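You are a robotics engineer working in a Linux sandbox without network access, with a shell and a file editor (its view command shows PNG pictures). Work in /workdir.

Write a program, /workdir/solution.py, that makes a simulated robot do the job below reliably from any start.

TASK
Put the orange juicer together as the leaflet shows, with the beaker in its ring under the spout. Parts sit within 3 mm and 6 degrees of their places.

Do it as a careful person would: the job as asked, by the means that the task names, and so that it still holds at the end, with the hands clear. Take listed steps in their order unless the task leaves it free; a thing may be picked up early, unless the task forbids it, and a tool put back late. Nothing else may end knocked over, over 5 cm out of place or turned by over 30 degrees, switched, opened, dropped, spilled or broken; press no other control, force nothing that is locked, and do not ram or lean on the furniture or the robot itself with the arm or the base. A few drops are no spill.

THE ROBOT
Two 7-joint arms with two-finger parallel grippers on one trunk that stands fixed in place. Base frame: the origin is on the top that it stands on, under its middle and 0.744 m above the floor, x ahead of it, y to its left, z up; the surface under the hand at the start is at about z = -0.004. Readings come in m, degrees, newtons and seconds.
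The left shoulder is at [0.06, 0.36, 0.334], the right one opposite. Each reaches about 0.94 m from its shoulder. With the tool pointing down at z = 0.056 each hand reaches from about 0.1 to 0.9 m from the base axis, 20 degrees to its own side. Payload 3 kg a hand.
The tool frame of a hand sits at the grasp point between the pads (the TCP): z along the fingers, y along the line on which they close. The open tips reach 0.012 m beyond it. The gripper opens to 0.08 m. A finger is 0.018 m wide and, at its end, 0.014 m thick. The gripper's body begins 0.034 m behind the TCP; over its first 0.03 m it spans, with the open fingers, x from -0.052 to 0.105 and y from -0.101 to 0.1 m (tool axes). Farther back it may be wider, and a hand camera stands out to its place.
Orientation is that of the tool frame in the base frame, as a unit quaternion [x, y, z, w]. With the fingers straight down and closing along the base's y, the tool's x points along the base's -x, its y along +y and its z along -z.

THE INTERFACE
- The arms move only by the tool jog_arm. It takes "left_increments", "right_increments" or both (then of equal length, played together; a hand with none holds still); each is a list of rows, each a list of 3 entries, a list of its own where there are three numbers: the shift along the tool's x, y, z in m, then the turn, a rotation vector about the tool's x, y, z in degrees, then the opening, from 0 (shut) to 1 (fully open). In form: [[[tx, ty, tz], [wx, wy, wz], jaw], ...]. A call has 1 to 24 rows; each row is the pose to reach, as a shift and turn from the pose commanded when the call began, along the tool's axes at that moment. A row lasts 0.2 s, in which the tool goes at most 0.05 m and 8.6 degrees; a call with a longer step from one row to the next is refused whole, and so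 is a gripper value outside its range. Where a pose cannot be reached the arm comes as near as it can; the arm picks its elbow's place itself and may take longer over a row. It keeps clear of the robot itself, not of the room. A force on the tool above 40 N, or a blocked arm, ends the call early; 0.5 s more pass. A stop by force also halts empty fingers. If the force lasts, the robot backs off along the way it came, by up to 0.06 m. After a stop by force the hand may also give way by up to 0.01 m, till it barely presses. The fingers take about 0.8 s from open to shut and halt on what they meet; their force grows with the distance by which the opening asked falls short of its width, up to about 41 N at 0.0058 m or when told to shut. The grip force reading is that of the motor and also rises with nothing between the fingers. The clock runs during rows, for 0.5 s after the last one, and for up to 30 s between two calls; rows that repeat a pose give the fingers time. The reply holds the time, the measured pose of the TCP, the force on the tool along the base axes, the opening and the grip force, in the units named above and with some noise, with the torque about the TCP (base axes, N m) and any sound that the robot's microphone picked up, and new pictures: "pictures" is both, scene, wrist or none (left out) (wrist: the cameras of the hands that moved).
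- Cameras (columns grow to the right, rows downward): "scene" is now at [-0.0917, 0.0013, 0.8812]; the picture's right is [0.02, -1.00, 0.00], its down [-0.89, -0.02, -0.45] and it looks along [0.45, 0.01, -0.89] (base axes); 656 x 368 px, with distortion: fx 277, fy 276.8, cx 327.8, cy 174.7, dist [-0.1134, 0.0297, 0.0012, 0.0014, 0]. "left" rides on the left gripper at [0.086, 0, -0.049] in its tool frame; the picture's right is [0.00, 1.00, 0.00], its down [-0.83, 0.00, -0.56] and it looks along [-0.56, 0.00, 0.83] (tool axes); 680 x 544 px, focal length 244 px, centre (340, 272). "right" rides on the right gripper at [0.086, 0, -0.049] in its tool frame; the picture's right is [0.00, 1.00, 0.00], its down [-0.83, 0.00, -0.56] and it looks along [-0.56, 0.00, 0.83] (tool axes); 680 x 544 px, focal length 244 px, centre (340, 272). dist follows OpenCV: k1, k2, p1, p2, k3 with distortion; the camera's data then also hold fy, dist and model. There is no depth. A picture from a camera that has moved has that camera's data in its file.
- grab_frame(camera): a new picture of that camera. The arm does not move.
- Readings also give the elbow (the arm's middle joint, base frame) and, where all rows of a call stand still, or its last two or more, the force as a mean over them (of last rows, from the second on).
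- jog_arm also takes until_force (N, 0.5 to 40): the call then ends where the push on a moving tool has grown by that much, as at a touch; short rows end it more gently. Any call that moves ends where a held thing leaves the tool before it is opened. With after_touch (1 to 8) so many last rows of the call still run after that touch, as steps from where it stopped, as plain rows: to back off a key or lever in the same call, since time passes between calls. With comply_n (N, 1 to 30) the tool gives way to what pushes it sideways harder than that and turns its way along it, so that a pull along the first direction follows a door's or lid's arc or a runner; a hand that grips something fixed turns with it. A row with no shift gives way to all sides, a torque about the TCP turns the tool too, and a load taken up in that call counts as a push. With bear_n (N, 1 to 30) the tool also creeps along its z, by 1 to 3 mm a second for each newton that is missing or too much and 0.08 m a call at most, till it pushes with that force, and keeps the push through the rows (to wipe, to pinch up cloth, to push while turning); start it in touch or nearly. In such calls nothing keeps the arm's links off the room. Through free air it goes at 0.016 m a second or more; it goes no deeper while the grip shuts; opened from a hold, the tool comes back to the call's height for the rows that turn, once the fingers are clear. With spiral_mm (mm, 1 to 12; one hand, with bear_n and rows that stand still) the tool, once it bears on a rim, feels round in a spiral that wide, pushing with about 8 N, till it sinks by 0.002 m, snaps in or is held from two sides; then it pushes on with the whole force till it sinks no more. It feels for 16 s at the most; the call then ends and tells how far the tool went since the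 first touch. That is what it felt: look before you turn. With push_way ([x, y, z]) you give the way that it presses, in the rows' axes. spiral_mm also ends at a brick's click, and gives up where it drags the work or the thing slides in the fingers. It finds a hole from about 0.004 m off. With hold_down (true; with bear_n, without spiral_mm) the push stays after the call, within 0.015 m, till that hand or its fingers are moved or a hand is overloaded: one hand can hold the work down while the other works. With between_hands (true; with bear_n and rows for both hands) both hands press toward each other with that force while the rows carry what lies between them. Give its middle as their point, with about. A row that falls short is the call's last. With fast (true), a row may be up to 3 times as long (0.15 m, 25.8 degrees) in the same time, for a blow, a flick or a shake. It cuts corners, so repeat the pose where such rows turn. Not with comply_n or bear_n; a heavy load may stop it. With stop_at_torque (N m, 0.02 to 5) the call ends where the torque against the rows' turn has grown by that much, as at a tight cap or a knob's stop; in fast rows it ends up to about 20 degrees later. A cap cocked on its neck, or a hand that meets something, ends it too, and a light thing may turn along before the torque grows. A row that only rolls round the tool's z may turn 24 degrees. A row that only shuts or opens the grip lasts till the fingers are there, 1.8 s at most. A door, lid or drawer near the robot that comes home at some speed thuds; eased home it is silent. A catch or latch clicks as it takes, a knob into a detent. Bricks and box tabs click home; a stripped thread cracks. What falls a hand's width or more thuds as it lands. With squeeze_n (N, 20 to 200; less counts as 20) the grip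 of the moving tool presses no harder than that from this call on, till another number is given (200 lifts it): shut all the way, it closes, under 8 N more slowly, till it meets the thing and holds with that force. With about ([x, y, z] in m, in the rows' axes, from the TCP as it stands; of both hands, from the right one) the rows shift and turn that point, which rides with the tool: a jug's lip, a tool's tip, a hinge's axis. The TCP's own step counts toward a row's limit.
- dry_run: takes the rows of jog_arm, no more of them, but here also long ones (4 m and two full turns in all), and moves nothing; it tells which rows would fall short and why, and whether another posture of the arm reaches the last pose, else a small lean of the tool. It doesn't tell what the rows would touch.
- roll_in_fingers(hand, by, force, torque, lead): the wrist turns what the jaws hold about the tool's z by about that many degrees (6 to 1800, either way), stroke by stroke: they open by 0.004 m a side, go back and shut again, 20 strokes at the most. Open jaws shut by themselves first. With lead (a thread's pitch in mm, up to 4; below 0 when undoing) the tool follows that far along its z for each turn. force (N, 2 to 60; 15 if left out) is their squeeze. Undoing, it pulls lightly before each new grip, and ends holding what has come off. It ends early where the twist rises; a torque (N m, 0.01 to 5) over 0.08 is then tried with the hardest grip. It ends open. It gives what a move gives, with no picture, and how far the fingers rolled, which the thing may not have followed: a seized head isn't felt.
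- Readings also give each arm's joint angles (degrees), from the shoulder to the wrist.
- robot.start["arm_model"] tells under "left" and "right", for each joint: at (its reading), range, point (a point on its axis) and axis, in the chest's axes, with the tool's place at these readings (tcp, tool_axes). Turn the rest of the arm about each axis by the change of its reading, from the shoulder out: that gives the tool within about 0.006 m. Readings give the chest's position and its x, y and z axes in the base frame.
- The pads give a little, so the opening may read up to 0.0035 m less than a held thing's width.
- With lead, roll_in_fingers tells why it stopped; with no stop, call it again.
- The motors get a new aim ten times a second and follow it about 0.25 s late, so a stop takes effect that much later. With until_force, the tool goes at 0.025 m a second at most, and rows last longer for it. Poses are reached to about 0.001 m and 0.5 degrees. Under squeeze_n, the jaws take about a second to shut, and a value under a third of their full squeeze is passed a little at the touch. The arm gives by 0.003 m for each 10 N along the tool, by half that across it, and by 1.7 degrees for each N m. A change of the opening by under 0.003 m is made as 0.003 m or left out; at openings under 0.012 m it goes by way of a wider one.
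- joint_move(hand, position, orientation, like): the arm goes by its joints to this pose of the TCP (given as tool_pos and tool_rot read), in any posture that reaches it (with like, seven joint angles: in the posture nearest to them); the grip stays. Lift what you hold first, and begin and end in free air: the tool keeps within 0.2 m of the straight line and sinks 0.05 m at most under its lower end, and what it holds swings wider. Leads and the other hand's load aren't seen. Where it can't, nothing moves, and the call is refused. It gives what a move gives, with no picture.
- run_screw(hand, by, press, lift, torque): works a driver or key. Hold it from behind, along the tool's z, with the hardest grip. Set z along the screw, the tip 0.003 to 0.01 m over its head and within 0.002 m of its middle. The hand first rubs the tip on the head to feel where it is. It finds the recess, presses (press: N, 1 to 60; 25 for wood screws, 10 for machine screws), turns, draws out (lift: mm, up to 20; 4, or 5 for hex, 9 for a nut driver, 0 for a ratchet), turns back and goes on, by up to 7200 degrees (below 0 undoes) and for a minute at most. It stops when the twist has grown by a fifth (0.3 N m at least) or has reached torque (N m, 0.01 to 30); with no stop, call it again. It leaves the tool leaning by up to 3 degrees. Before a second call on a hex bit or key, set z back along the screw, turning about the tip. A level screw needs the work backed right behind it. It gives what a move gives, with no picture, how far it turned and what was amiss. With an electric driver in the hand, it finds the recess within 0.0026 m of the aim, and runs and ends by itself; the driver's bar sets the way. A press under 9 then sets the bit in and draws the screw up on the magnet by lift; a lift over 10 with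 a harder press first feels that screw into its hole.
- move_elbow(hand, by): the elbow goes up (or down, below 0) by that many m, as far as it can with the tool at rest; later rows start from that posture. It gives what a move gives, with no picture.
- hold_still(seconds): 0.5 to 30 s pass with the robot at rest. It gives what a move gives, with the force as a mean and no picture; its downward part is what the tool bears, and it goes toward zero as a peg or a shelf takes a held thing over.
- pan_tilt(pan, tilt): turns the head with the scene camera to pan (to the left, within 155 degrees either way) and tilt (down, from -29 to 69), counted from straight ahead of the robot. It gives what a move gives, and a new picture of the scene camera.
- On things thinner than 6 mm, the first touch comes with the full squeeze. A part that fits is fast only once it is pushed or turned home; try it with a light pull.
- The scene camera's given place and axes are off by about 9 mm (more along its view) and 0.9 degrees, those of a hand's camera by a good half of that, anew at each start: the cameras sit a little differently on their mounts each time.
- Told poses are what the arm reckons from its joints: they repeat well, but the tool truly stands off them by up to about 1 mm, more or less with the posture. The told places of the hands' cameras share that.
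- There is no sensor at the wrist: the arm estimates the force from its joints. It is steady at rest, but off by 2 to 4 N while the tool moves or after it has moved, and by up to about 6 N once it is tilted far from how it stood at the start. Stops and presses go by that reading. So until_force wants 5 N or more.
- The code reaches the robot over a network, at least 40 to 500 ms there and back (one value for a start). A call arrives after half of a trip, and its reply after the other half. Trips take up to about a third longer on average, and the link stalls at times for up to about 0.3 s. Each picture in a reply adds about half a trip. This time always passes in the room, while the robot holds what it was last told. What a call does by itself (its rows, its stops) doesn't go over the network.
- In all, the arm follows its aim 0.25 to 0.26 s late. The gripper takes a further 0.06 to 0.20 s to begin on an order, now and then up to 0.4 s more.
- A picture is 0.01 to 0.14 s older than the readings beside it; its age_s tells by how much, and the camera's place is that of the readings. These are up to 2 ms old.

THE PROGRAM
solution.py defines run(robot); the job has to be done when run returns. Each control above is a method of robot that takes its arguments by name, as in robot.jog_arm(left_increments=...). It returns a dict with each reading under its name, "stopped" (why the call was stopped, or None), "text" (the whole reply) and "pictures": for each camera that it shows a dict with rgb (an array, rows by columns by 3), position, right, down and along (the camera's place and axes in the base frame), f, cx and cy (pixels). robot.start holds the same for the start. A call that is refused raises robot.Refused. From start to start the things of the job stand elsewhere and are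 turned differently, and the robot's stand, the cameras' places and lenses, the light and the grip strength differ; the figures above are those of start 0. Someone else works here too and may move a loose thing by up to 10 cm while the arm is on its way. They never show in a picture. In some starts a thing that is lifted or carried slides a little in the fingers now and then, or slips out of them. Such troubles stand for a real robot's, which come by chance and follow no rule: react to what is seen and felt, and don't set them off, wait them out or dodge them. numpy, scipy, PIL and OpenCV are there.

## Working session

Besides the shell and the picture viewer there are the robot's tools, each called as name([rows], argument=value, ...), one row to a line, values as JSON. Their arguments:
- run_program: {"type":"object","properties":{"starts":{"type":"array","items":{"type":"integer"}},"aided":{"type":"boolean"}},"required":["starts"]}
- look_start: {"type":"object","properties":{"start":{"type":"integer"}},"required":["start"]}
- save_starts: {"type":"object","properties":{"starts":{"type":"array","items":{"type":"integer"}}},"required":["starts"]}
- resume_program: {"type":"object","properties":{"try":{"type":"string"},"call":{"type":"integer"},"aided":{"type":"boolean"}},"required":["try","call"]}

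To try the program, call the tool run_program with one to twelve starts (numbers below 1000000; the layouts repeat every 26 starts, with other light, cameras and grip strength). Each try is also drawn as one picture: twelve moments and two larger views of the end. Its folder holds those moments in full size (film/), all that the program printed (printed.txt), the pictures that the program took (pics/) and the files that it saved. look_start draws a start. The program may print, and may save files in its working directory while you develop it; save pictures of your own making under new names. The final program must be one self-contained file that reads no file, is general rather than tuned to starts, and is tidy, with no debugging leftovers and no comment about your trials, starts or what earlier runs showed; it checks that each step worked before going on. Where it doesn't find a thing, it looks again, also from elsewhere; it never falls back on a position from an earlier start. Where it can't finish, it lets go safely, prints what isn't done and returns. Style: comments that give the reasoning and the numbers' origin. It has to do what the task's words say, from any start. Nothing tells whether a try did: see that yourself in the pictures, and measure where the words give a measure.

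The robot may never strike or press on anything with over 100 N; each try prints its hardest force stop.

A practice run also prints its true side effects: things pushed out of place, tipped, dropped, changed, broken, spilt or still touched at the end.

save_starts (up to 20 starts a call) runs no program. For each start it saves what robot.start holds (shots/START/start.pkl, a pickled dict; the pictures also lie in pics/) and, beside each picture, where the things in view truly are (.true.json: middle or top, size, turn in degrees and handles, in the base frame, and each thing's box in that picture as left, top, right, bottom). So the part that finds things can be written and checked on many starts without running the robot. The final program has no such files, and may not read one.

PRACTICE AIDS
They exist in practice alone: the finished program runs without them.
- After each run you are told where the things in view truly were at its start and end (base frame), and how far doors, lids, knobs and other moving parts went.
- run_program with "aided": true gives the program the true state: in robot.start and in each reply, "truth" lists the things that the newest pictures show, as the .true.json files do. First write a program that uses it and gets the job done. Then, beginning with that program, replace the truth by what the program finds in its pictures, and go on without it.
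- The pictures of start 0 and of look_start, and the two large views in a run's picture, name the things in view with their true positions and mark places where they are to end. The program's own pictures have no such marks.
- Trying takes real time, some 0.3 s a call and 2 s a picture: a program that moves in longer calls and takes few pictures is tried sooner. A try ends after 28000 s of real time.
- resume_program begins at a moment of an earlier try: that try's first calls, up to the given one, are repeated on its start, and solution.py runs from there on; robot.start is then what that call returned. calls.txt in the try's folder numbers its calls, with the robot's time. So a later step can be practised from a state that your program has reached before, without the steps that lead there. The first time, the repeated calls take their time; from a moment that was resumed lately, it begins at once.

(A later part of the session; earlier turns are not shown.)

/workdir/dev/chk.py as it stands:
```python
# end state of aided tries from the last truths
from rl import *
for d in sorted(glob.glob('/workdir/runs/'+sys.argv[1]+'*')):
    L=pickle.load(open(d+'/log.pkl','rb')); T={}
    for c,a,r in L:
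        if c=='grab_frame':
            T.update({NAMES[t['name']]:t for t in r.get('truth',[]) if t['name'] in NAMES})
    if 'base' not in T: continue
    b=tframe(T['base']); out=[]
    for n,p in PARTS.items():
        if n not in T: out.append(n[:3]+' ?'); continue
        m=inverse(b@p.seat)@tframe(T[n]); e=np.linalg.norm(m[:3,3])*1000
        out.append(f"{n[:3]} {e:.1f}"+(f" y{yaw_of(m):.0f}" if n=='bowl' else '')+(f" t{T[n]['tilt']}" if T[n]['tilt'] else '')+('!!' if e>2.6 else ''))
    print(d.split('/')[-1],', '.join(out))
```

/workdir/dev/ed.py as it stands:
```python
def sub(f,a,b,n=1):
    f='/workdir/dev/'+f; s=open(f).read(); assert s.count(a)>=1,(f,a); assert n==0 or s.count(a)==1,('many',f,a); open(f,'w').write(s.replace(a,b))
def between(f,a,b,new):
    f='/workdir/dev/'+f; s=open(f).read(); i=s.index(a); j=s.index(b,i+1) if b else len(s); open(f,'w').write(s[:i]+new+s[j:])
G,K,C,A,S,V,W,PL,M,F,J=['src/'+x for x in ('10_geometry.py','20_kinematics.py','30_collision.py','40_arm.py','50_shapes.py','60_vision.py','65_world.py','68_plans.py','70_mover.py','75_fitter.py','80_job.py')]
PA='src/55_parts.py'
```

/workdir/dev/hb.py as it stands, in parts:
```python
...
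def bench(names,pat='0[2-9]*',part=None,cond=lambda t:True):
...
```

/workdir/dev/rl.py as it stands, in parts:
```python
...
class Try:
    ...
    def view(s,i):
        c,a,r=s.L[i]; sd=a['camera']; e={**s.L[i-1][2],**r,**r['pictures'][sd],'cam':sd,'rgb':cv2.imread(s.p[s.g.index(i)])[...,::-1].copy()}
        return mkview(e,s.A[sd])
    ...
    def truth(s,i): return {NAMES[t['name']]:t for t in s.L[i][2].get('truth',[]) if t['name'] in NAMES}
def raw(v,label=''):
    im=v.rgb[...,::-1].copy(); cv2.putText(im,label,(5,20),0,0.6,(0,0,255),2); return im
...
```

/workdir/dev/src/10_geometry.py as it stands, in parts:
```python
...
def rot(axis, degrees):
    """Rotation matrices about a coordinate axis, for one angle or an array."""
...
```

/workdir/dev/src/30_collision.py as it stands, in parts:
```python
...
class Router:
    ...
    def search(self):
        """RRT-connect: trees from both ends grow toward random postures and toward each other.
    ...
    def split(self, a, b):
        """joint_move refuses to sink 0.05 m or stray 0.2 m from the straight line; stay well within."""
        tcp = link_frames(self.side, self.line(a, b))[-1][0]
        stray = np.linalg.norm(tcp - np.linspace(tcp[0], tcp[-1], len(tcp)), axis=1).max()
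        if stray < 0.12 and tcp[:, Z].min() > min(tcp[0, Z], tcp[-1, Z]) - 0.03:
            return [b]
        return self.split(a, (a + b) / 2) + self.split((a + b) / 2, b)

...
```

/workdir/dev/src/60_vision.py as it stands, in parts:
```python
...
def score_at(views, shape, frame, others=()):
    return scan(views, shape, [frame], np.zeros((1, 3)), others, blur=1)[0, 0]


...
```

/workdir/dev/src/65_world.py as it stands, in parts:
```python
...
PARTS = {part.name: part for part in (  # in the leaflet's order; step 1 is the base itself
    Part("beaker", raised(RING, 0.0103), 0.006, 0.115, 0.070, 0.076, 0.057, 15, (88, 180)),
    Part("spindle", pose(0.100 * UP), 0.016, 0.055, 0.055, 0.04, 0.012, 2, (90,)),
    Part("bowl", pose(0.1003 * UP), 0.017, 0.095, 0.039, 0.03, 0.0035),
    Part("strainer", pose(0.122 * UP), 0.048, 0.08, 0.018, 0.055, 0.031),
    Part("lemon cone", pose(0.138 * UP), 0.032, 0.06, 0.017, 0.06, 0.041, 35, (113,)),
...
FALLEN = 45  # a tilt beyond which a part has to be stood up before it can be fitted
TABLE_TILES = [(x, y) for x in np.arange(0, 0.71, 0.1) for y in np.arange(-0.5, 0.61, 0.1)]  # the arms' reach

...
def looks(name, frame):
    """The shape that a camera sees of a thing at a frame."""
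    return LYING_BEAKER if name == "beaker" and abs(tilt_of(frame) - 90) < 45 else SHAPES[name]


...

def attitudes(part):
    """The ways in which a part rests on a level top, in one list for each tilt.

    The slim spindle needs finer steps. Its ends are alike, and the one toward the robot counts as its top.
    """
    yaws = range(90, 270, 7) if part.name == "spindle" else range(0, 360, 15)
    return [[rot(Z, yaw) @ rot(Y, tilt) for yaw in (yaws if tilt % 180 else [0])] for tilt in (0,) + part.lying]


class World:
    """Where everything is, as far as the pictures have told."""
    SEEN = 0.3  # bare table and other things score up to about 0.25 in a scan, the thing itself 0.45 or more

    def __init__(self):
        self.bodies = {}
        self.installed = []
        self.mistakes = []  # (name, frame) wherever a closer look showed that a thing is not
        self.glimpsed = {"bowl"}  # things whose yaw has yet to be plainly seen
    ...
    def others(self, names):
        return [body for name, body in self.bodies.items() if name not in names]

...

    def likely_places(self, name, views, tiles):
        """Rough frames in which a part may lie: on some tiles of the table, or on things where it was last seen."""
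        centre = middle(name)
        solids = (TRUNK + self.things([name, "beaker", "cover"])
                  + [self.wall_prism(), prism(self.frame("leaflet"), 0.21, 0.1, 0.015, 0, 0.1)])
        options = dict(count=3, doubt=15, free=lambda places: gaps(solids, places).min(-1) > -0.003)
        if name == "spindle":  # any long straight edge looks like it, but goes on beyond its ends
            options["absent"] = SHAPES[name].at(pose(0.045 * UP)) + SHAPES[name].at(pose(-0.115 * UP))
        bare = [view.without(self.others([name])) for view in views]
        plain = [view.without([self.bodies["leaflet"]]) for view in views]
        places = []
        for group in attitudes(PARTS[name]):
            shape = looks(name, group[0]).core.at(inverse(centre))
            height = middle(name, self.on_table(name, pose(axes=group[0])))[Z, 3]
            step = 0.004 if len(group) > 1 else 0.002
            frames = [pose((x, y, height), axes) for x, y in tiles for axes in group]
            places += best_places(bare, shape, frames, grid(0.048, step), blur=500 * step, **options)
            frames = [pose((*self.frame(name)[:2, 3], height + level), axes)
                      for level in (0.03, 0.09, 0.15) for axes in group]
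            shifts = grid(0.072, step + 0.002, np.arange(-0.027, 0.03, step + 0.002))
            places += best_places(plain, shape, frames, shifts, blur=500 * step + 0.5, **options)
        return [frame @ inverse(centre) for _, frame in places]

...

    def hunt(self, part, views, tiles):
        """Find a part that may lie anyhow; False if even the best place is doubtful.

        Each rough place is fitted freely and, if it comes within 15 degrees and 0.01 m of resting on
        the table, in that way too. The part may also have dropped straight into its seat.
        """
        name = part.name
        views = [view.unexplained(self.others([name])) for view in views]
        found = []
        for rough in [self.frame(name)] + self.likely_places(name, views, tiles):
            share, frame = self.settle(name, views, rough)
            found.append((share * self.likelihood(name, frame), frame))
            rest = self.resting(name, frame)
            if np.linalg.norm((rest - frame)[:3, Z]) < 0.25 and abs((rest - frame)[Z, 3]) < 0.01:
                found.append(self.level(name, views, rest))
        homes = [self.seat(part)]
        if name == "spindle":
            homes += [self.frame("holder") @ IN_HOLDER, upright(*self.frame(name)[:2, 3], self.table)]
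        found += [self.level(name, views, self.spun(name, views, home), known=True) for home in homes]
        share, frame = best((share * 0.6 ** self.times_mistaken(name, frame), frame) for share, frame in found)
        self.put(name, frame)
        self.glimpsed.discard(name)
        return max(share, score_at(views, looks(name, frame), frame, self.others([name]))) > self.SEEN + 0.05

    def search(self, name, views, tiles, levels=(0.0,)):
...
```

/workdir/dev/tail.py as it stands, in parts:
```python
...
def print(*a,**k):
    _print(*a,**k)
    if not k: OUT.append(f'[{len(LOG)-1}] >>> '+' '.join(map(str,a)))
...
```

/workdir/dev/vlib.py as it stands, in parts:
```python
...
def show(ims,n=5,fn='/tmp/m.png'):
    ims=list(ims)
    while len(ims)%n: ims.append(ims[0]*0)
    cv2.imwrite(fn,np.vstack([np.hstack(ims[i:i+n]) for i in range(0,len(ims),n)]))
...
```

run_program(starts=[203,212,213,214,215,216,217,218,219,220,221,224], aided=true)

```text
start 203: the program ran to its end; ended at 481 s after 308 calls; force stops 0; side effects: none; picture: runs/033_start203/film.png
truly, at the start (base frame, m): juicer base middle [0.227, 0.063, 0.058], turned 84.0 degrees; juice beaker middle [0.244, -0.123, 0.037], turned -15.0 degrees; drive spindle middle [0.263, 0.241, 0.04], turned -91.0 degrees; juicer bowl middle [0.272, 0.395, 0.022], turned -164.0 degrees; pulp strainer middle [0.092, -0.186, 0.008], turned 129.0 degrees; lemon cone middle [0.346, 0.207, 0.021], turned 109.0 degrees; orange cone middle [0.468, 0.027, 0.027], turned -48.0 degrees; dust cover middle [0.409, -0.276, 0.044], turned 23.0 degrees; leaflet middle [0.528, 0.303, 0.133], turned -98.0 degrees; spindle holder middle [0.263, 0.241, 0.012], turned -91.0 degrees
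truly, at the end (base frame, m): juicer base middle [0.227, 0.063, 0.058], turned 84.0 degrees; juice beaker middle [0.296, 0.055, 0.047], turned -128.0 degrees; drive spindle middle [0.188, 0.067, 0.135], turned 23.0 degrees; juicer bowl middle [0.202, 0.065, 0.122], turned 83.0 degrees; pulp strainer middle [0.187, 0.068, 0.13], turned -3.0 degrees; lemon cone middle [0.188, 0.068, 0.159], turned -97.0 degrees; orange cone middle [0.187, 0.067, 0.168], turned 110.0 degrees; dust cover middle [0.188, 0.068, 0.182], turned -25.0 degrees; cooling block middle [0.061, -0.73, 0.01], turned -96.0 degrees; drip grid middle [0.049, -0.855, 0.01], turned -96.0 degrees
The beaker is in its place.
The spindle is in its place.
The bowl is in its place.
The strainer is in its place.
The lemon cone is in its place.
The orange cone is in its place.
The cover is in its place.
The juicer is put together.

start 212: the program ran to its end; ended at 488 s after 308 calls; force stops 0; side effects: none; picture: runs/033_start212/film.png
truly, at the start (base frame, m): juicer base middle [0.399, 0.016, 0.056], turned 13.0 degrees; juice beaker middle [0.19, -0.175, 0.036], turned 64.0 degrees; drive spindle middle [0.176, 0.112, 0.038], turned -109.0 degrees; juicer bowl middle [0.344, 0.317, 0.021], turned -129.0 degrees; pulp strainer middle [0.284, -0.349, 0.006], turned -90.0 degrees; lemon cone middle [0.089, 0.208, 0.02], turned -39.0 degrees; orange cone middle [0.561, -0.053, 0.025], turned -12.0 degrees; dust cover middle [0.541, -0.348, 0.042], turned -92.0 degrees; leaflet middle [0.571, 0.286, 0.131], turned -85.0 degrees
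truly, at the end (base frame, m): juicer base middle [0.399, 0.016, 0.056], turned 13.0 degrees; juice beaker middle [0.415, -0.051, 0.046], turned -105.0 degrees; drive spindle middle [0.39, 0.055, 0.133], turned -109.0 degrees; juicer bowl middle [0.394, 0.041, 0.121], turned 14.0 degrees; pulp strainer middle [0.391, 0.055, 0.128], turned 35.0 degrees; lemon cone middle [0.391, 0.055, 0.158], turned -49.0 degrees; orange cone middle [0.391, 0.056, 0.166], turned 19.0 degrees; dust cover middle [0.391, 0.056, 0.18], turned -40.0 degrees
The beaker is in its place.
The spindle is in its place.
The bowl is in its place.
The strainer is in its place.
The lemon cone is in its place.
The orange cone is in its place.
The cover is in its place.
The juicer is put together.

start 213: the program ran to its end; ended at 526 s after 326 calls; force stops 0; side effects: none; picture: runs/033_start213/film.png
truly, at the start (base frame, m): juicer base middle [0.426, 0.055, 0.052], turned 175.0 degrees; juice beaker middle [0.231, -0.002, 0.032], turned 100.0 degrees; drive spindle middle [0.301, 0.106, 0.034], turned -60.0 degrees; juicer bowl middle [0.361, 0.36, 0.017], turned -124.0 degrees; pulp strainer middle [0.223, -0.135, 0.002], turned 167.0 degrees; lemon cone middle [0.192, 0.177, 0.016], turned 30.0 degrees; orange cone middle [0.211, -0.283, 0.021], turned 53.0 degrees; dust cover middle [0.531, -0.192, 0.038], turned -12.0 degrees; leaflet middle [0.623, 0.284, 0.127], turned -92.0 degrees; spindle holder middle [0.301, 0.106, 0.006], turned -60.0 degrees
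truly, at the end (base frame, m): juicer base middle [0.426, 0.055, 0.052], turned 175.0 degrees; juice beaker middle [0.433, 0.124, 0.042], turned 80.0 degrees; juicer bowl middle [0.424, 0.03, 0.117], turned 174.0 degrees; pulp strainer middle [0.423, 0.015, 0.124], turned -137.0 degrees; orange cone middle [0.423, 0.014, 0.162], turned 87.0 degrees; dust cover middle [0.423, 0.015, 0.176], turned -90.0 degrees
The beaker is in its place.
The spindle is in its place.
The bowl is in its place.
The strainer is in its place.
The lemon cone is in its place.
The orange cone is in its place.
The cover is in its place.
The juicer is put together.

start 214: the program ran to its end; ended at 613 s after 351 calls; force stops 0; side effects: none; picture: runs/033_start214/film.png
truly, at the start (base frame, m): juicer base middle [0.33, 0.075, 0.056], turned 55.0 degrees; juice beaker middle [0.535, 0.071, 0.035], turned 76.0 degrees; drive spindle middle [0.348, 0.298, 0.038], turned -105.0 degrees; juicer bowl middle [0.27, 0.454, 0.02], turned -107.0 degrees; pulp strainer middle [0.173, -0.178, 0.006], turned -42.0 degrees; lemon cone middle [0.217, 0.287, 0.019], turned 66.0 degrees; orange cone middle [0.405, -0.127, 0.025], turned 106.0 degrees; dust cover middle [0.549, -0.264, 0.042], turned 123.0 degrees; leaflet middle [0.566, 0.416, 0.13], turned -85.0 degrees; spindle holder middle [0.348, 0.298, 0.01], turned -105.0 degrees
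truly, at the end (base frame, m): juicer base middle [0.33, 0.075, 0.056], turned 55.0 degrees; juice beaker middle [0.386, 0.035, 0.045], turned -96.0 degrees; drive spindle middle [0.297, 0.098, 0.133], turned -8.0 degrees; juicer bowl middle [0.31, 0.089, 0.12], turned 55.0 degrees; pulp strainer middle [0.296, 0.099, 0.128], turned -61.0 degrees; lemon cone middle [0.297, 0.099, 0.157], turned 112.0 degrees; orange cone middle [0.296, 0.099, 0.166], turned 126.0 degrees; dust cover middle [0.297, 0.098, 0.18], turned 170.0 degrees
The beaker is in its place.
Trying again: the spindle slipped out of the fingers.
The spindle is in its place.
The bowl is in its place.
The strainer is in its place.
The lemon cone is in its place.
The orange cone is in its place.
The cover is in its place.
The juicer is put together.

start 215: the program ran to its end; ended at 639 s after 363 calls; force stops 0; side effects: none; picture: runs/033_start215/film.png
truly, at the start (base frame, m): juicer base middle [0.339, 0.055, 0.049], turned -124.0 degrees; juice beaker middle [0.424, 0.234, 0.029], turned 167.0 degrees; drive spindle middle [0.16, 0.192, 0.031], turned -106.0 degrees; juicer bowl middle [0.234, 0.473, 0.014], turned -115.0 degrees; pulp strainer middle [0.297, -0.3, -0.001], turned 36.0 degrees; lemon cone middle [0.124, 0.081, 0.013], turned 82.0 degrees; orange cone middle [0.162, -0.015, 0.018], turned 73.0 degrees; dust cover middle [0.575, -0.166, 0.035], turned -180.0 degrees; leaflet middle [0.58, 0.35, 0.124], turned -89.0 degrees
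truly, at the end (base frame, m): juicer base middle [0.339, 0.055, 0.049], turned -124.0 degrees; juice beaker middle [0.283, 0.093, 0.039], turned -79.0 degrees; juicer bowl middle [0.361, 0.041, 0.114], turned -124.0 degrees; pulp strainer middle [0.373, 0.032, 0.121], turned 59.0 degrees; orange cone middle [0.374, 0.032, 0.159], turned -166.0 degrees; dust cover middle [0.374, 0.033, 0.173], turned 142.0 degrees
The beaker is in its place.
The spindle is in its place.
The bowl is in its place.
The strainer is in its place.
The lemon cone is in its place.
Trying again: the orange cone slipped out of the fingers.
The orange cone is in its place.
The cover is in its place.
The juicer is put together.

start 216: the program ran to its end; ended at 800 s after 418 calls; force stops 0; side effects: none; picture: runs/033_start216/film.png
truly, at the start (base frame, m): juicer base middle [0.543, 0.014, 0.05], turned 89.0 degrees; juice beaker middle [0.188, -0.04, 0.03], turned -32.0 degrees; drive spindle middle [0.254, 0.089, 0.032], turned -122.0 degrees; juicer bowl middle [0.309, 0.391, 0.015], turned 118.0 degrees; pulp strainer middle [0.057, -0.191, 0.0], turned 175.0 degrees; lemon cone middle [0.258, 0.189, 0.014], turned -178.0 degrees; orange cone middle [0.405, -0.288, 0.019], turned -5.0 degrees; dust cover middle [0.389, -0.161, 0.036], turned -89.0 degrees; leaflet middle [0.616, 0.308, 0.125], turned -96.0 degrees
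truly, at the end (base frame, m): juicer base middle [0.446, 0.014, 0.05], turned 88.0 degrees; juice beaker middle [0.515, 0.011, 0.04], turned -139.0 degrees; drive spindle middle [0.406, 0.015, 0.127], turned 24.0 degrees; juicer bowl middle [0.421, 0.013, 0.115], turned 88.0 degrees; pulp strainer middle [0.405, 0.014, 0.122], turned 76.0 degrees; lemon cone middle [0.406, 0.015, 0.152], turned -99.0 degrees; orange cone middle [0.406, 0.015, 0.16], turned 33.0 degrees; dust cover middle [0.405, 0.014, 0.174], turned -64.0 degrees
The beaker is in its place.
Trying again: the spindle slipped out of the fingers.
The spindle is in its place.
The bowl is in its place.
The strainer is in its place.
The lemon cone is in its place.
The orange cone is in its place.
Trying again: the cover slipped out of the fingers.
The cover is in its place.
The juicer is put together.

start 217: the program ran to its end; ended at 574 s after 351 calls; force stops 0; side effects: none; picture: runs/033_start217/film.png
truly, at the start (base frame, m): juicer base middle [0.203, 0.174, 0.05], turned -91.0 degrees; juice beaker middle [0.438, 0.105, 0.03], turned -18.0 degrees; drive spindle middle [0.222, 0.337, 0.032], turned -95.0 degrees; juicer bowl middle [0.341, 0.395, 0.015], turned 3.0 degrees; pulp strainer middle [0.152, -0.2, 0.0], turned 4.0 degrees; orange cone middle [0.473, 0.013, 0.019], turned 50.0 degrees; dust cover middle [0.418, -0.236, 0.036], turned -87.0 degrees; leaflet middle [0.563, 0.448, 0.125], turned -87.0 degrees; spindle holder middle [0.222, 0.337, 0.004], turned -95.0 degrees
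truly, at the end (base frame, m): juicer base middle [0.203, 0.174, 0.05], turned -91.0 degrees; juice beaker middle [0.135, 0.176, 0.04], turned 135.0 degrees; juicer bowl middle [0.228, 0.174, 0.115], turned -92.0 degrees; pulp strainer middle [0.244, 0.173, 0.122], turned 171.0 degrees; lemon cone middle [0.244, 0.173, 0.152], turned -91.0 degrees; orange cone middle [0.244, 0.174, 0.16], turned 14.0 degrees; dust cover middle [0.244, 0.173, 0.174], turned 103.0 degrees
The beaker is in its place.
The spindle is in its place.
The bowl is in its place.
The strainer is in its place.
The lemon cone is in its place.
The orange cone is in its place.
Trying again: the cover slipped out of the fingers.
The cover is in its place.
The juicer is put together.

start 218: the program ran to its end; ended at 665 s after 371 calls; force stops 0; side effects: none; picture: runs/033_start218/film.png
truly, at the start (base frame, m): juicer base middle [0.353, 0.009, 0.058], turned -78.0 degrees; juice beaker middle [0.167, -0.134, 0.037], turned 173.0 degrees; drive spindle middle [0.167, 0.097, 0.04], turned -70.0 degrees; juicer bowl middle [0.288, 0.318, 0.022], turned -63.0 degrees; pulp strainer middle [0.264, -0.362, 0.008], turned 113.0 degrees; lemon cone middle [0.023, 0.169, 0.021], turned 24.0 degrees; orange cone middle [0.489, -0.129, 0.027], turned -3.0 degrees; dust cover middle [0.505, -0.33, 0.044], turned -26.0 degrees; leaflet middle [0.571, 0.223, 0.132], turned -83.0 degrees
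truly, at the end (base frame, m): juicer base middle [0.353, 0.009, 0.058], turned -78.0 degrees; juice beaker middle [0.285, -0.005, 0.047], turned -106.0 degrees; drive spindle middle [0.392, 0.017, 0.135], turned -136.0 degrees; juicer bowl middle [0.376, 0.014, 0.122], turned -78.0 degrees; pulp strainer middle [0.392, 0.017, 0.13], turned 159.0 degrees; orange cone middle [0.392, 0.017, 0.168], turned 19.0 degrees; dust cover middle [0.392, 0.017, 0.182], turned -159.0 degrees
The beaker is in its place.
The spindle is in its place.
The bowl is in its place.
The strainer is in its place.
The lemon cone is in its place.
The orange cone is in its place.
Trying again: the cover slipped out of the fingers.
The cover is in its place.
The juicer is put together.

start 219: the program ran to its end; ended at 653 s after 490 calls; force stops 0; side effects: none; picture: runs/033_start219/film.png
truly, at the start (base frame, m): juicer base middle [0.303, -0.089, 0.051], turned -89.0 degrees; juice beaker middle [0.398, -0.251, 0.03], turned 24.0 degrees; drive spindle middle [0.215, 0.048, 0.033], turned -76.0 degrees; juicer bowl middle [0.276, 0.308, 0.015], turned -109.0 degrees; pulp strainer middle [0.259, -0.395, 0.001], turned -171.0 degrees; lemon cone middle [0.316, 0.055, 0.014], turned -23.0 degrees; orange cone middle [0.566, 0.013, 0.02], turned -60.0 degrees; dust cover middle [0.608, -0.259, 0.037], turned -128.0 degrees; leaflet middle [0.591, 0.288, 0.125], turned -88.0 degrees
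truly, at the end (base frame, m): juicer base middle [0.303, -0.089, 0.051], turned -89.0 degrees; juice beaker middle [0.234, -0.091, 0.04], turned 57.0 degrees; juicer bowl middle [0.328, -0.088, 0.115], turned -89.0 degrees; pulp strainer middle [0.344, -0.088, 0.123], turned 167.0 degrees; orange cone middle [0.344, -0.089, 0.161], turned -100.0 degrees; dust cover middle [0.343, -0.087, 0.175], turned -123.0 degrees
The beaker is in its place.
The spindle is in its place.
Trying again: the bowl is not plainly seen where it was.
The bowl is in its place.
Trying again: the left hand can't get to the strainer.
The strainer is in its place.
The lemon cone is in its place.
The orange cone is in its place.
The cover is in its place.
The juicer is put together.

start 220: the program ran to its end; ended at 435 s after 296 calls; force stops 0; side effects: none; picture: runs/033_start220/film.png
truly, at the start (base frame, m): juicer base middle [0.378, -0.018, 0.057], turned 169.0 degrees; juice beaker middle [0.546, -0.1, 0.037], turned 5.0 degrees; drive spindle middle [0.169, 0.016, 0.039], turned -75.0 degrees; juicer bowl middle [0.37, 0.251, 0.022], turned -65.0 degrees; pulp strainer middle [0.253, -0.449, 0.007], turned -3.0 degrees; lemon cone middle [0.132, 0.204, 0.021], turned 174.0 degrees; orange cone middle [0.397, -0.205, 0.026], turned 161.0 degrees; dust cover middle [0.56, -0.396, 0.043], turned -21.0 degrees; leaflet middle [0.599, 0.172, 0.132], turned -94.0 degrees
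truly, at the end (base frame, m): juicer base middle [0.378, -0.018, 0.057], turned 169.0 degrees; juice beaker middle [0.392, 0.05, 0.047], turned -144.0 degrees; drive spindle middle [0.371, -0.058, 0.134], turned -75.0 degrees; juicer bowl middle [0.374, -0.042, 0.122], turned 169.0 degrees; pulp strainer middle [0.37, -0.057, 0.129], turned 26.0 degrees; orange cone middle [0.371, -0.057, 0.167], turned -93.0 degrees; dust cover middle [0.371, -0.057, 0.181], turned 67.0 degrees
The beaker is in its place.
The spindle is in its place.
The bowl is in its place.
The strainer is in its place.
The lemon cone is in its place.
The orange cone is in its place.
The cover is in its place.
The juicer is put together.

start 221: the program ran to its end; ended at 574 s after 349 calls; force stops 0; side effects: none; picture: runs/033_start221/film.png
truly, at the start (base frame, m): juicer base middle [0.509, -0.035, 0.052], turned -101.0 degrees; juice beaker middle [0.296, -0.018, 0.032], turned -109.0 degrees; drive spindle middle [0.246, 0.14, 0.034], turned -125.0 degrees; juicer bowl middle [0.265, 0.323, 0.017], turned -111.0 degrees; pulp strainer middle [0.228, -0.305, 0.002], turned -162.0 degrees; lemon cone middle [0.386, 0.139, 0.016], turned -20.0 degrees; orange cone middle [0.118, -0.058, 0.021], turned -60.0 degrees; dust cover middle [0.593, -0.247, 0.038], turned 140.0 degrees; leaflet middle [0.564, 0.322, 0.127], turned -90.0 degrees; spindle holder middle [0.246, 0.14, 0.006], turned -125.0 degrees
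truly, at the end (base frame, m): juicer base middle [0.538, 0.016, 0.052], turned -95.0 degrees; juice beaker middle [0.469, 0.023, 0.042], turned -55.0 degrees; juicer bowl middle [0.563, 0.014, 0.117], turned -95.0 degrees; pulp strainer middle [0.579, 0.013, 0.124], turned -86.0 degrees; orange cone middle [0.579, 0.012, 0.162], turned 132.0 degrees; dust cover middle [0.578, 0.013, 0.176], turned 139.0 degrees
The beaker is in its place.
The spindle is in its place.
The bowl is in its place.
The strainer is in its place.
The lemon cone is in its place.
The orange cone is in its place.
The cover is in its place.
The juicer is put together.

start 224: the program ran to its end; ended at 705 s after 314 calls; force stops 0; side effects: none; picture: runs/033_start224/film.png
truly, at the start (base frame, m): juicer base middle [0.3, 0.039, 0.052], turned 94.0 degrees; juice beaker middle [0.437, -0.127, 0.031], turned -109.0 degrees; drive spindle middle [0.253, 0.166, 0.034], turned -79.0 degrees; juicer bowl middle [0.277, 0.353, 0.016], turned -168.0 degrees; pulp strainer middle [0.165, -0.16, 0.002], turned 8.0 degrees; lemon cone middle [0.36, 0.204, 0.015], turned 3.0 degrees; orange cone middle [0.334, -0.124, 0.021], turned 59.0 degrees; dust cover middle [0.417, -0.405, 0.038], turned 28.0 degrees; leaflet middle [0.551, 0.298, 0.126], turned -90.0 degrees
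truly, at the end (base frame, m): juicer base middle [0.3, 0.039, 0.052], turned 94.0 degrees; juice beaker middle [0.369, 0.045, 0.041], turned -94.0 degrees; drive spindle middle [0.26, 0.037, 0.129], turned -146.0 degrees; juicer bowl middle [0.169, 0.041, 0.074], turned 96.0 degrees; pulp strainer middle [0.165, -0.16, 0.002], turned 8.0 degrees; lemon cone middle [0.36, 0.204, 0.015], turned 3.0 degrees; orange cone middle [0.334, -0.124, 0.021], turned 59.0 degrees; dust cover middle [0.417, -0.405, 0.038], turned 28.0 degrees
The beaker is in its place.
The spindle is in its place.
Trying again: the bowl has swung round in the fingers.
Trying again: the bowl slipped out of the fingers.
Not done, since the bowl is nowhere to be seen. Still to be fitted: bowl, strainer, lemon cone, orange cone, cover.
```

```bash
cd /workdir/dev; python3 chk.py 033 | grep '!!'; sed -n '/spindle is in its/,$p' ../runs/033_start224/dev.txt | cut -c1-190; echo; sed -n '/bowl is in its/,/strainer is in/p' ../runs/033_start219/dev.txt | cut -c1-200 | uniq -f1 | head -30
```

```text
033_start224 bea 1.2, spi 0.8, bow 163.7 y2 t65!!, str 249.9!!, lem 239.1!!, ora 225.9!!, cov 487.9!!
[102] >>> The spindle is in its place.
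[102] PLAN bowl 2.77 ('right', 0, True) cpu 1 t 194.30
[107]    follow bowl 1 True [0.81] moved 0.8 err [ 0.6 -0.1 -0.1] yaw 0.5
[111]    follow bowl 1 True [0.79] moved 0.1 err [ 0.5 -0.2 -0.1] yaw 0.3
[115]    follow bowl 1 True [0.76] moved 0.1 err [ 0.4 -0.1 -0.1] yaw 0.6
[121]    grip 1.47 1.27 change [ 0.2  0.  -0.   0.2  0.1  0. ] w 3.00 err [0.9 0.  1.7] yaw 0.6 tilt 0.7/1
[127] >>> Trying again: the bowl has swung round in the fingers.
[128] STOPPED jog_arm stopped in row 5 (right hand): the held thing left the tool; the commanded pose is now the measured one
[129] >>> Trying again: the bowl slipped out of the fingers.
[133]    travel right True 4 [-130.   -8.    0.  132.    0.   56.    0.]
[148]    follow base 4 True [0.61, 0.08, 0.06, 0.07] moved 0.4 err [ 0.5  0.  -0.1] yaw 0.3
[148] HUNT bowl 4 False score 0.02 share 0.04 [262.   36.7  94.2] cerr [ 80.2 -13.   42.6] tilt 0/65 level True
[202] HUNT bowl 16 False score 0.05 share 0.04 [241.5  18.4 160.4] cerr [ 78.8 -31.4 111.4] tilt 13/65 level False
[219]    follow base 4 True [0.68, 0.68, 0.68, 0.15] moved 0.6 err [ 0.3  0.5 -0.1] yaw 0.1
[219] HUNT bowl 4 False score 0.24 share 0.03 [ 125.8 -173.    -7.2] cerr [ -27.5 -218.9  -59.4] tilt 20/65 level False
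[297] HUNT bowl 24 False score 0.09 share 0.06 [ 121.1 -166.8   -6.1] cerr [ -32.6 -210.4  -57.7] tilt 0/65 level True
[310]    follow base 4 True [0.61, 0.61, 0.17, 0.16] moved 0.9 err [ 0.8 -0.2 -0.1] yaw -0.1
[310] HUNT bowl 4 False score 0.10 share 0.04 [ 116.2 -180.7   -6.1] cerr [ -47.1 -236.2  -57.7] tilt 0/65 level True
[310] >>> Not done, since the bowl is nowhere to be seen. Still to be fitted: bowl, strainer, lemon cone, orange cone, cover.
[314]    travel right True 4 [-130.   -8.    0.  132.    0.   56.    0.]
[314] END cpu 257.94

[179] >>> The bowl is in its place.
[179] PLAN strainer 4.16 ('left', 0, True) cpu 2 t 309.10
[183]    travel right True 4 [-130.   -8.    0.  132.    0.   56.    0.]
[188] REFUSED joint_move it found no way there; nothing moved
[217]    travel left False 33 [73. 63.  5. 57. -5. 61. 20.]
[218] REFUSED joint_move it found no way there; nothing moved
[236]    travel left False 19 [73. 63.  5. 57. -5. 61. 25.]
[238] REFUSED joint_move it found no way there; nothing moved
[272]    travel left False 36 [ 73.  63.   5.  57.  -5.  61. -70.]
[273] REFUSED joint_move it found no way there; nothing moved
[308]    travel left False 36 [ 73.  63.   5.  57.  -5.  61. -75.]
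[308] >>> Trying again: the left hand can't get to the strainer.
[314]    travel left True 5 [-130.   -8.    0.  132.    0.   56.    0.]
[328] HUNT strainer 4 True score 0.75 share 0.56 [ 258.5 -394.7   -6.9] err [-0.5  0.3  0.1] level True
[328] PLAN strainer 4.20 ('right', 0, True) cpu 2 t 433.40
[334]    follow strainer 1 True [0.76] moved 0.7 err [ 0.  -0.1  0.1]
[338]    follow strainer 1 True [0.7] moved 0.3 err [-0.   0.2  0.1]
[342]    follow strainer 1 True [0.66, 0.66, 0.41, 0.34] moved 0.2 err [ 0.  -0.2  0.1]
[348]    grip 1.34 1.14 change [-0.2  0.2 -0.3 -0.1 -0.3  0. ] w 31.00 err [-0.  -0.5  0.3]
[349] REFUSED joint_move it found no way there; nothing moved
[356]    travel right True 8 [ 17. -17.  28. 155.  12.  41.  24.]
[359]    grip 1.37 1.17 change [ 0.1 -0.  -0.2  0.1  0.   0. ] w 31.00 err [-0.  -0.5  1.1]
[359]    follow base 1 True [0.76] moved 0.2 err [0.3 0.7 0.1] yaw 0.4
[362]    grip 1.36 1.16 change [-0.  -0.   0.1 -0.1 -0.1  0. ] w 31.10 err [-0.1 -0.   1.7] tilt 0.3/0
[362]    follow base 1 True [0.71] moved 0.1 err [0.4 0.8 0.1] yaw 0.4
[365]    lower [0.5 0.6 0.6] F [ 1.5 -0.4  1.4]
[369]    follow base 1 True [0.68, 0.68, 0.09, 0.24] moved 0.3 err [0.1 0.9 0.1] yaw 0.4
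[369] SEATED? strainer True level 0.51 free 0.39 score 0.54 [0.8 0.6 0. ] t0 [0.3 0.2 0.7] t0 err [-0.9 -0.4  0.1]
[369] >>> The strainer is in its place.
```

View /workdir/runs/033_start224/film.png

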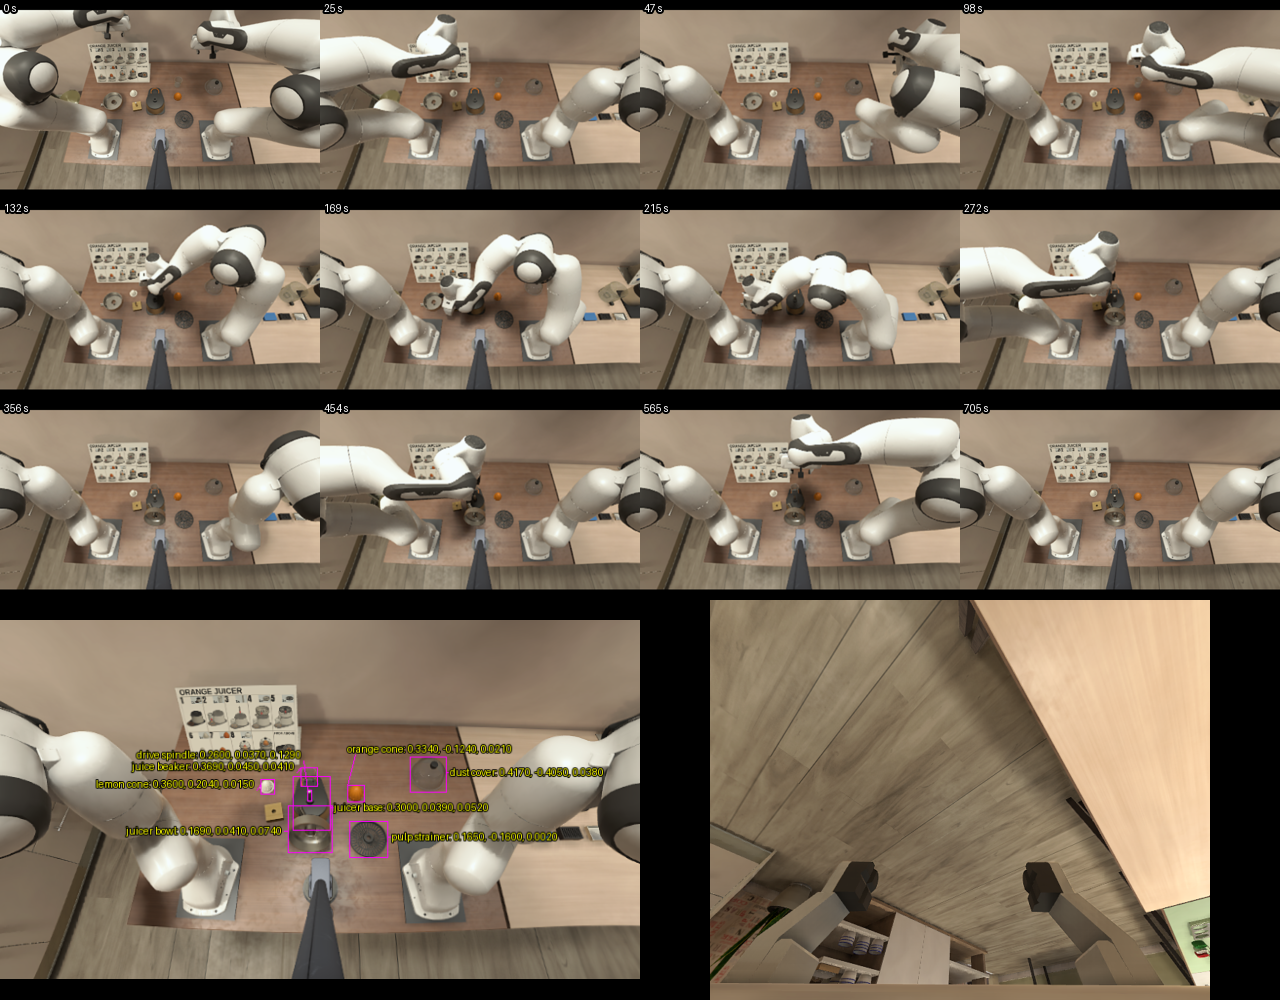

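```bash
cd /workdir/dev; cat > /tmp/q.py <<'EOF'
from rl import *
T=Try('033_start224')
for i in range(120,130):
    c,a,r=T.L[i]; print(i,c,np.array(r['right_tool_pos']) if 'right_tool_pos' in r else '',r.get('right_grip_width'),r.get('right_grasp_force'),r.get('right_force'),r.get('time'),[l for l in r['text'].split('\n') if 'sound' in l or 'heard' in l])
g=[k for k in T.g if 121<=k<=148]
show([cv2.resize(raw(T.view(i),str(i)),None,fx=.7,fy=.7,interpolation=cv2.INTER_AREA) for i in g],3)
print([T.truth(i).get('bowl') for i in g[1:3]])
EOF
PYTHONPATH=. python3 /tmp/q.py
```

```text
Traceback (most recent call last):
  File "/tmp/q.py", line 1, in <module>
    from rl import *
  File "/workdir/dev/rl.py", line 2, in <module>
    from vlib import *
  File "/workdir/dev/vlib.py", line 3, in <module>
    exec(compile(src,'src','exec'))
    ~~~~^^^^^^^^^^^^^^^^^^^^^^^^^^^
  File "src", line 6, in <module>
ModuleNotFoundError: No module named 'cv2'
```

View /tmp/m.png

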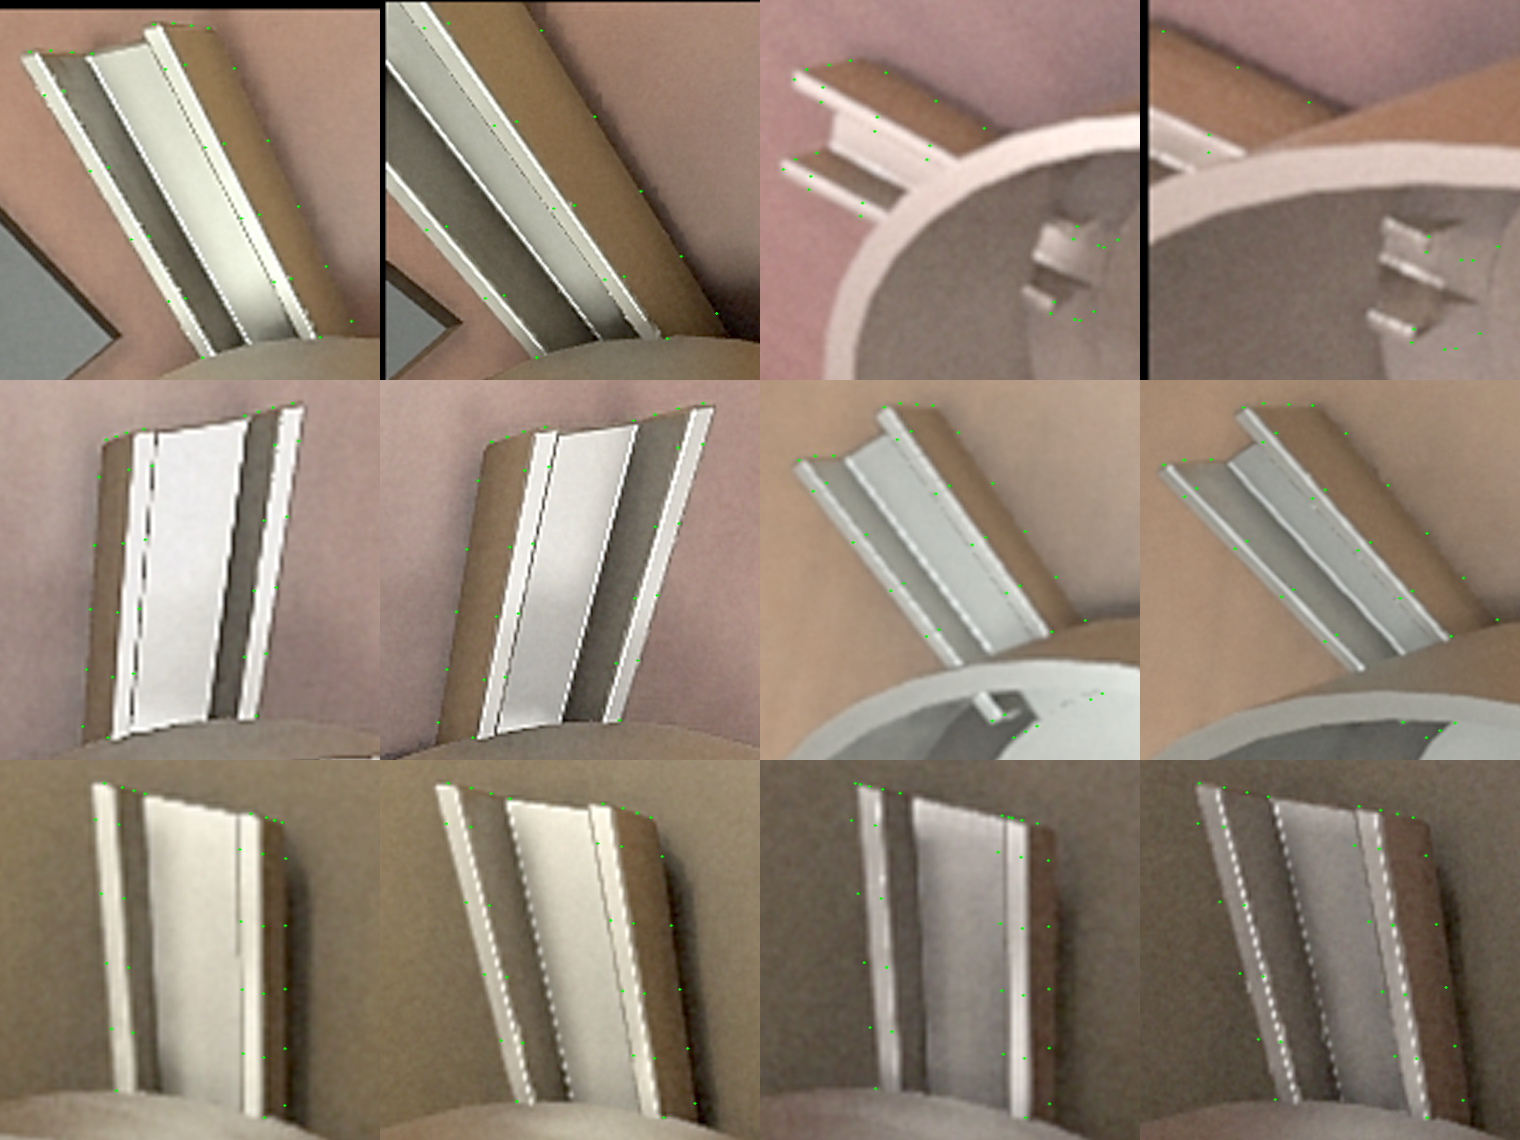

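```bash
cd /workdir/dev; cp /tmp/q.py q.py; python3 q.py
```

```text
120 hold_still [0.27 0.27 0.1 ] 0.003 19.8 [-0.6, -0.2, -1.7] 225.1 []
121 grab_frame  None None None None []
122 joint_move [0.3  0.24 0.21] 0.003 19.9 [-1.4, -0.3, -2.7] 228.1 []
123 joint_move [0.28 0.2  0.29] 0.003 20.2 [-0.5, 0.2, -3.5] 230.9 []
124 joint_move [0.2  0.06 0.23] 0.0035 20.1 [0.5, 0.2, -2.0] 235.6 []
125 dry_run  None None None None []
126 hold_still [0.2  0.06 0.23] 0.0035 20.2 [0.3, 0.2, -1.8] 237.2 []
127 grab_frame  None None None None []
128 jog_arm [0.2  0.06 0.31] 0.0 15.8 [-0.8, 1.0, -0.6] 239.6 []
129 hold_still [0.2  0.06 0.31] 0.0 15.7 [-0.8, 1.2, -1.2] 242.0 []
[{'name': 'juicer bowl', 'centre': [0.269, 0.039, 0.18], 'size': [0.137, 0.168, 0.045], 'yaw': 93.0, 'tilt': 13, 'foot_top_z': [0.135, 0.225]}, {'name': 'juicer bowl', 'centre': [0.169, 0.041, 0.074], 'size': [0.137, 0.168, 0.045], 'yaw': 96.0, 'tilt': 65, 'foot_top_z': [-0.03, 0.177]}]
```

View /tmp/m.png

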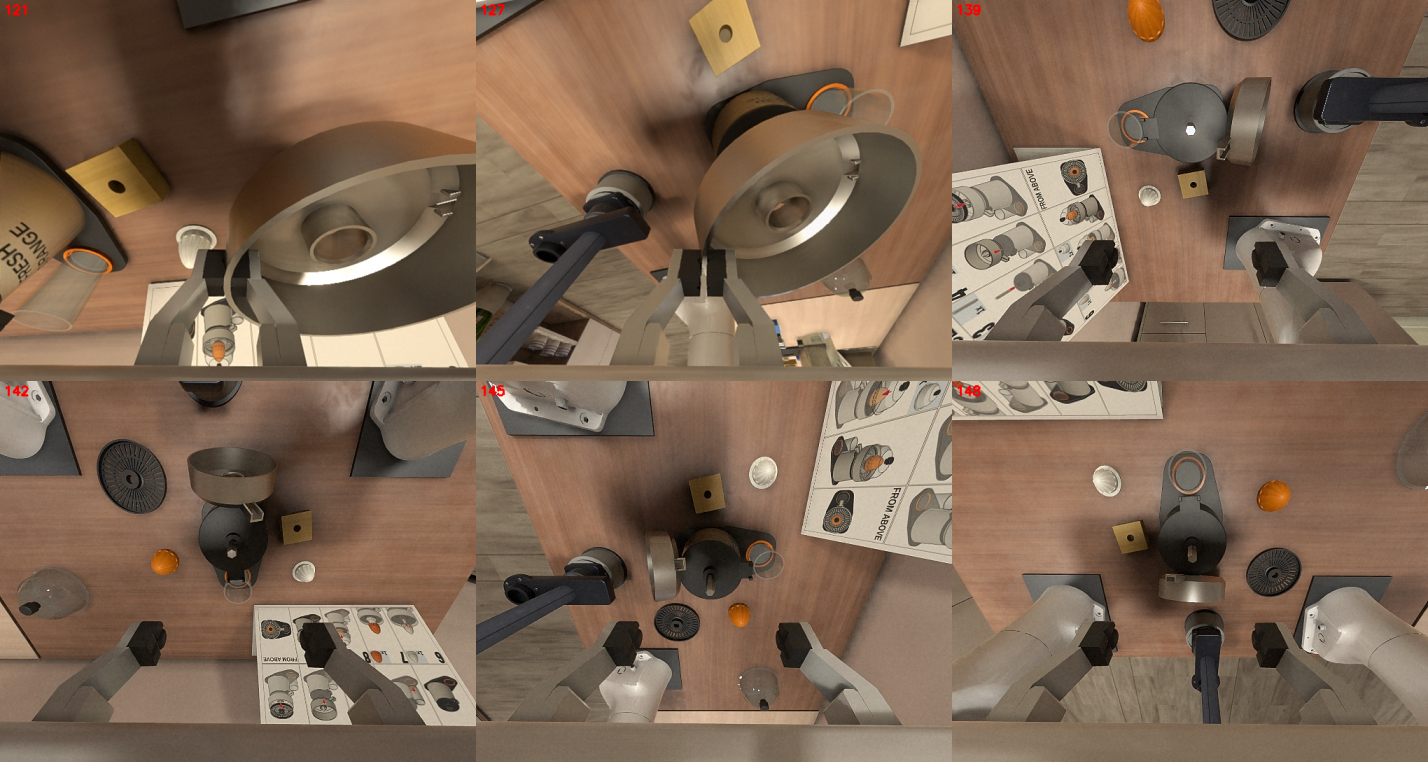

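```bash
cd /workdir/dev; cat > q.py <<'EOF'
import glob,re,collections
C=collections.defaultdict(list); N=collections.Counter(); SL=collections.Counter()
for f in sorted(glob.glob('/workdir/runs/0[23]*/dev.txt')):
    if int(f.split('/')[-2][:3])<29: continue
    t=open(f).read(); cur=None
    for l in t.split('\n'):
        m=re.search(r'PLAN (\w+)',l)
        if m: cur=m[1]
        m=re.search(r'grip .* change \[([^\]]*)\] w',l)
        if m:
            c=list(map(float,m[1].split())); N[cur]+=1
            if abs(c[2])>2 or abs(c[0])>3: C[cur].append((f.split('/')[-2][9:],c[0],c[2],c[4]))
        if 'slipped' in l: SL[cur]+=1
print(N,SL)
for k in C: print(k,C[k])
EOF
python3 q.py; cat > /tmp/e.py <<'EOF'
from ed import *
between(W,'def attitudes(','class World:','''def attitudes(name, tilt):
    """A part's axes at a tilt, toward every side.

    The slim spindle needs finer steps. Its ends are alike, so if it lies flat, the one toward the robot is its top.
    """
    yaws = range(90, 270, 7) if (name, tilt) == ("spindle", 90) else range(0, 360, 15)
    return [rot(Z, yaw) @ rot(Y, tilt) for yaw in (yaws if tilt % 180 else [0])]


''')
sub(W,"def likely_places(self, name, views, tiles):","def likely_places(self, name, views, tiles, tilts):")
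sub(W,"        for group in attitudes(PARTS[name]):\n","        for group in (attitudes(name, tilt) for tilt in tilts):\n")
sub(W,"def hunt(self, part, views, tiles):","def hunt(self, part, views, tiles, leaning=False):")
sub(W,"self.likely_places(name, views, tiles):","self.likely_places(name, views, tiles, tilts):")
sub(W,"        name = part.name\n        views = [view.unexp","        name, tilts = part.name, LEANING if leaning else (0,) + part.lying\n        views = [view.unexp")
sub(W,'''        return max(share, score_at(views, looks(name, frame), frame, self.others([name]))) > self.SEEN + 0.05
''','''        sure = max(share, score_at(views, looks(name, frame), frame, self.others([name]))) > self.SEEN + 0.05
        return sure or (not leaning and self.hunt(part, views, tiles, leaning=True))
''')
sub(W,'''TABLE_TILES =''','''LEANING = (30, 50, 70, 90)  # tilts at which a part is sought once it isn't found in a pose of rest
TABLE_TILES =''')
EOF
cp /tmp/e.py e_.py; python3 e_.py; rm -rf cache; OMP_NUM_THREADS=1 python3 -c "
from hb import *
bench(['bowl'],'033_start224')"
```

```text
Counter({'bowl': 221, 'beaker': 200, 'lemon': 183, 'strainer': 182, 'cover': 172, 'orange': 171}) Counter({'beaker': 10, 'spindle': 9, 'cover': 6, 'bowl': 4, 'strainer': 3, 'lemon': 1, 'orange': 1})
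strainer [('131', 0.0, 6.0, 0.3), ('144', -0.5, 4.6, -0.6), ('145', -4.4, -0.7, 23.9), ('145', 5.8, 12.6, 20.5), ('145', -4.6, -15.3, -28.9), ('145', 8.0, 15.5, 26.6), ('145', 7.9, 14.0, 7.8), ('145', -8.2, 14.5, 6.0), ('145', -6.9, -14.9, -27.9), ('181', -0.0, 4.7, 0.2)]
beaker [('142', 0.3, 9.1, 0.5)]
orange [('144', -0.0, 4.9, 1.1), ('181', -1.0, 6.5, 4.1)]
lemon [('147', -0.1, 3.6, -0.0), ('171', 0.2, 5.6, 1.7)]
cover [('148', 0.4, 2.2, -0.6), ('150', -0.2, 2.1, -0.8), ('157', 0.4, 6.8, 0.4), ('201', 0.6, 5.8, -0.2), ('216', -6.3, 15.3, 5.5)]
bowl [('214', 0.0, 4.1, 0.2)]
033/224@148 bow 65 ok  0.46/0.26 82s
033/224@219 bow 65 ok  0.46/0.17 77s
033/224@310 bow 65 ok  0.42/0.08 75s
```

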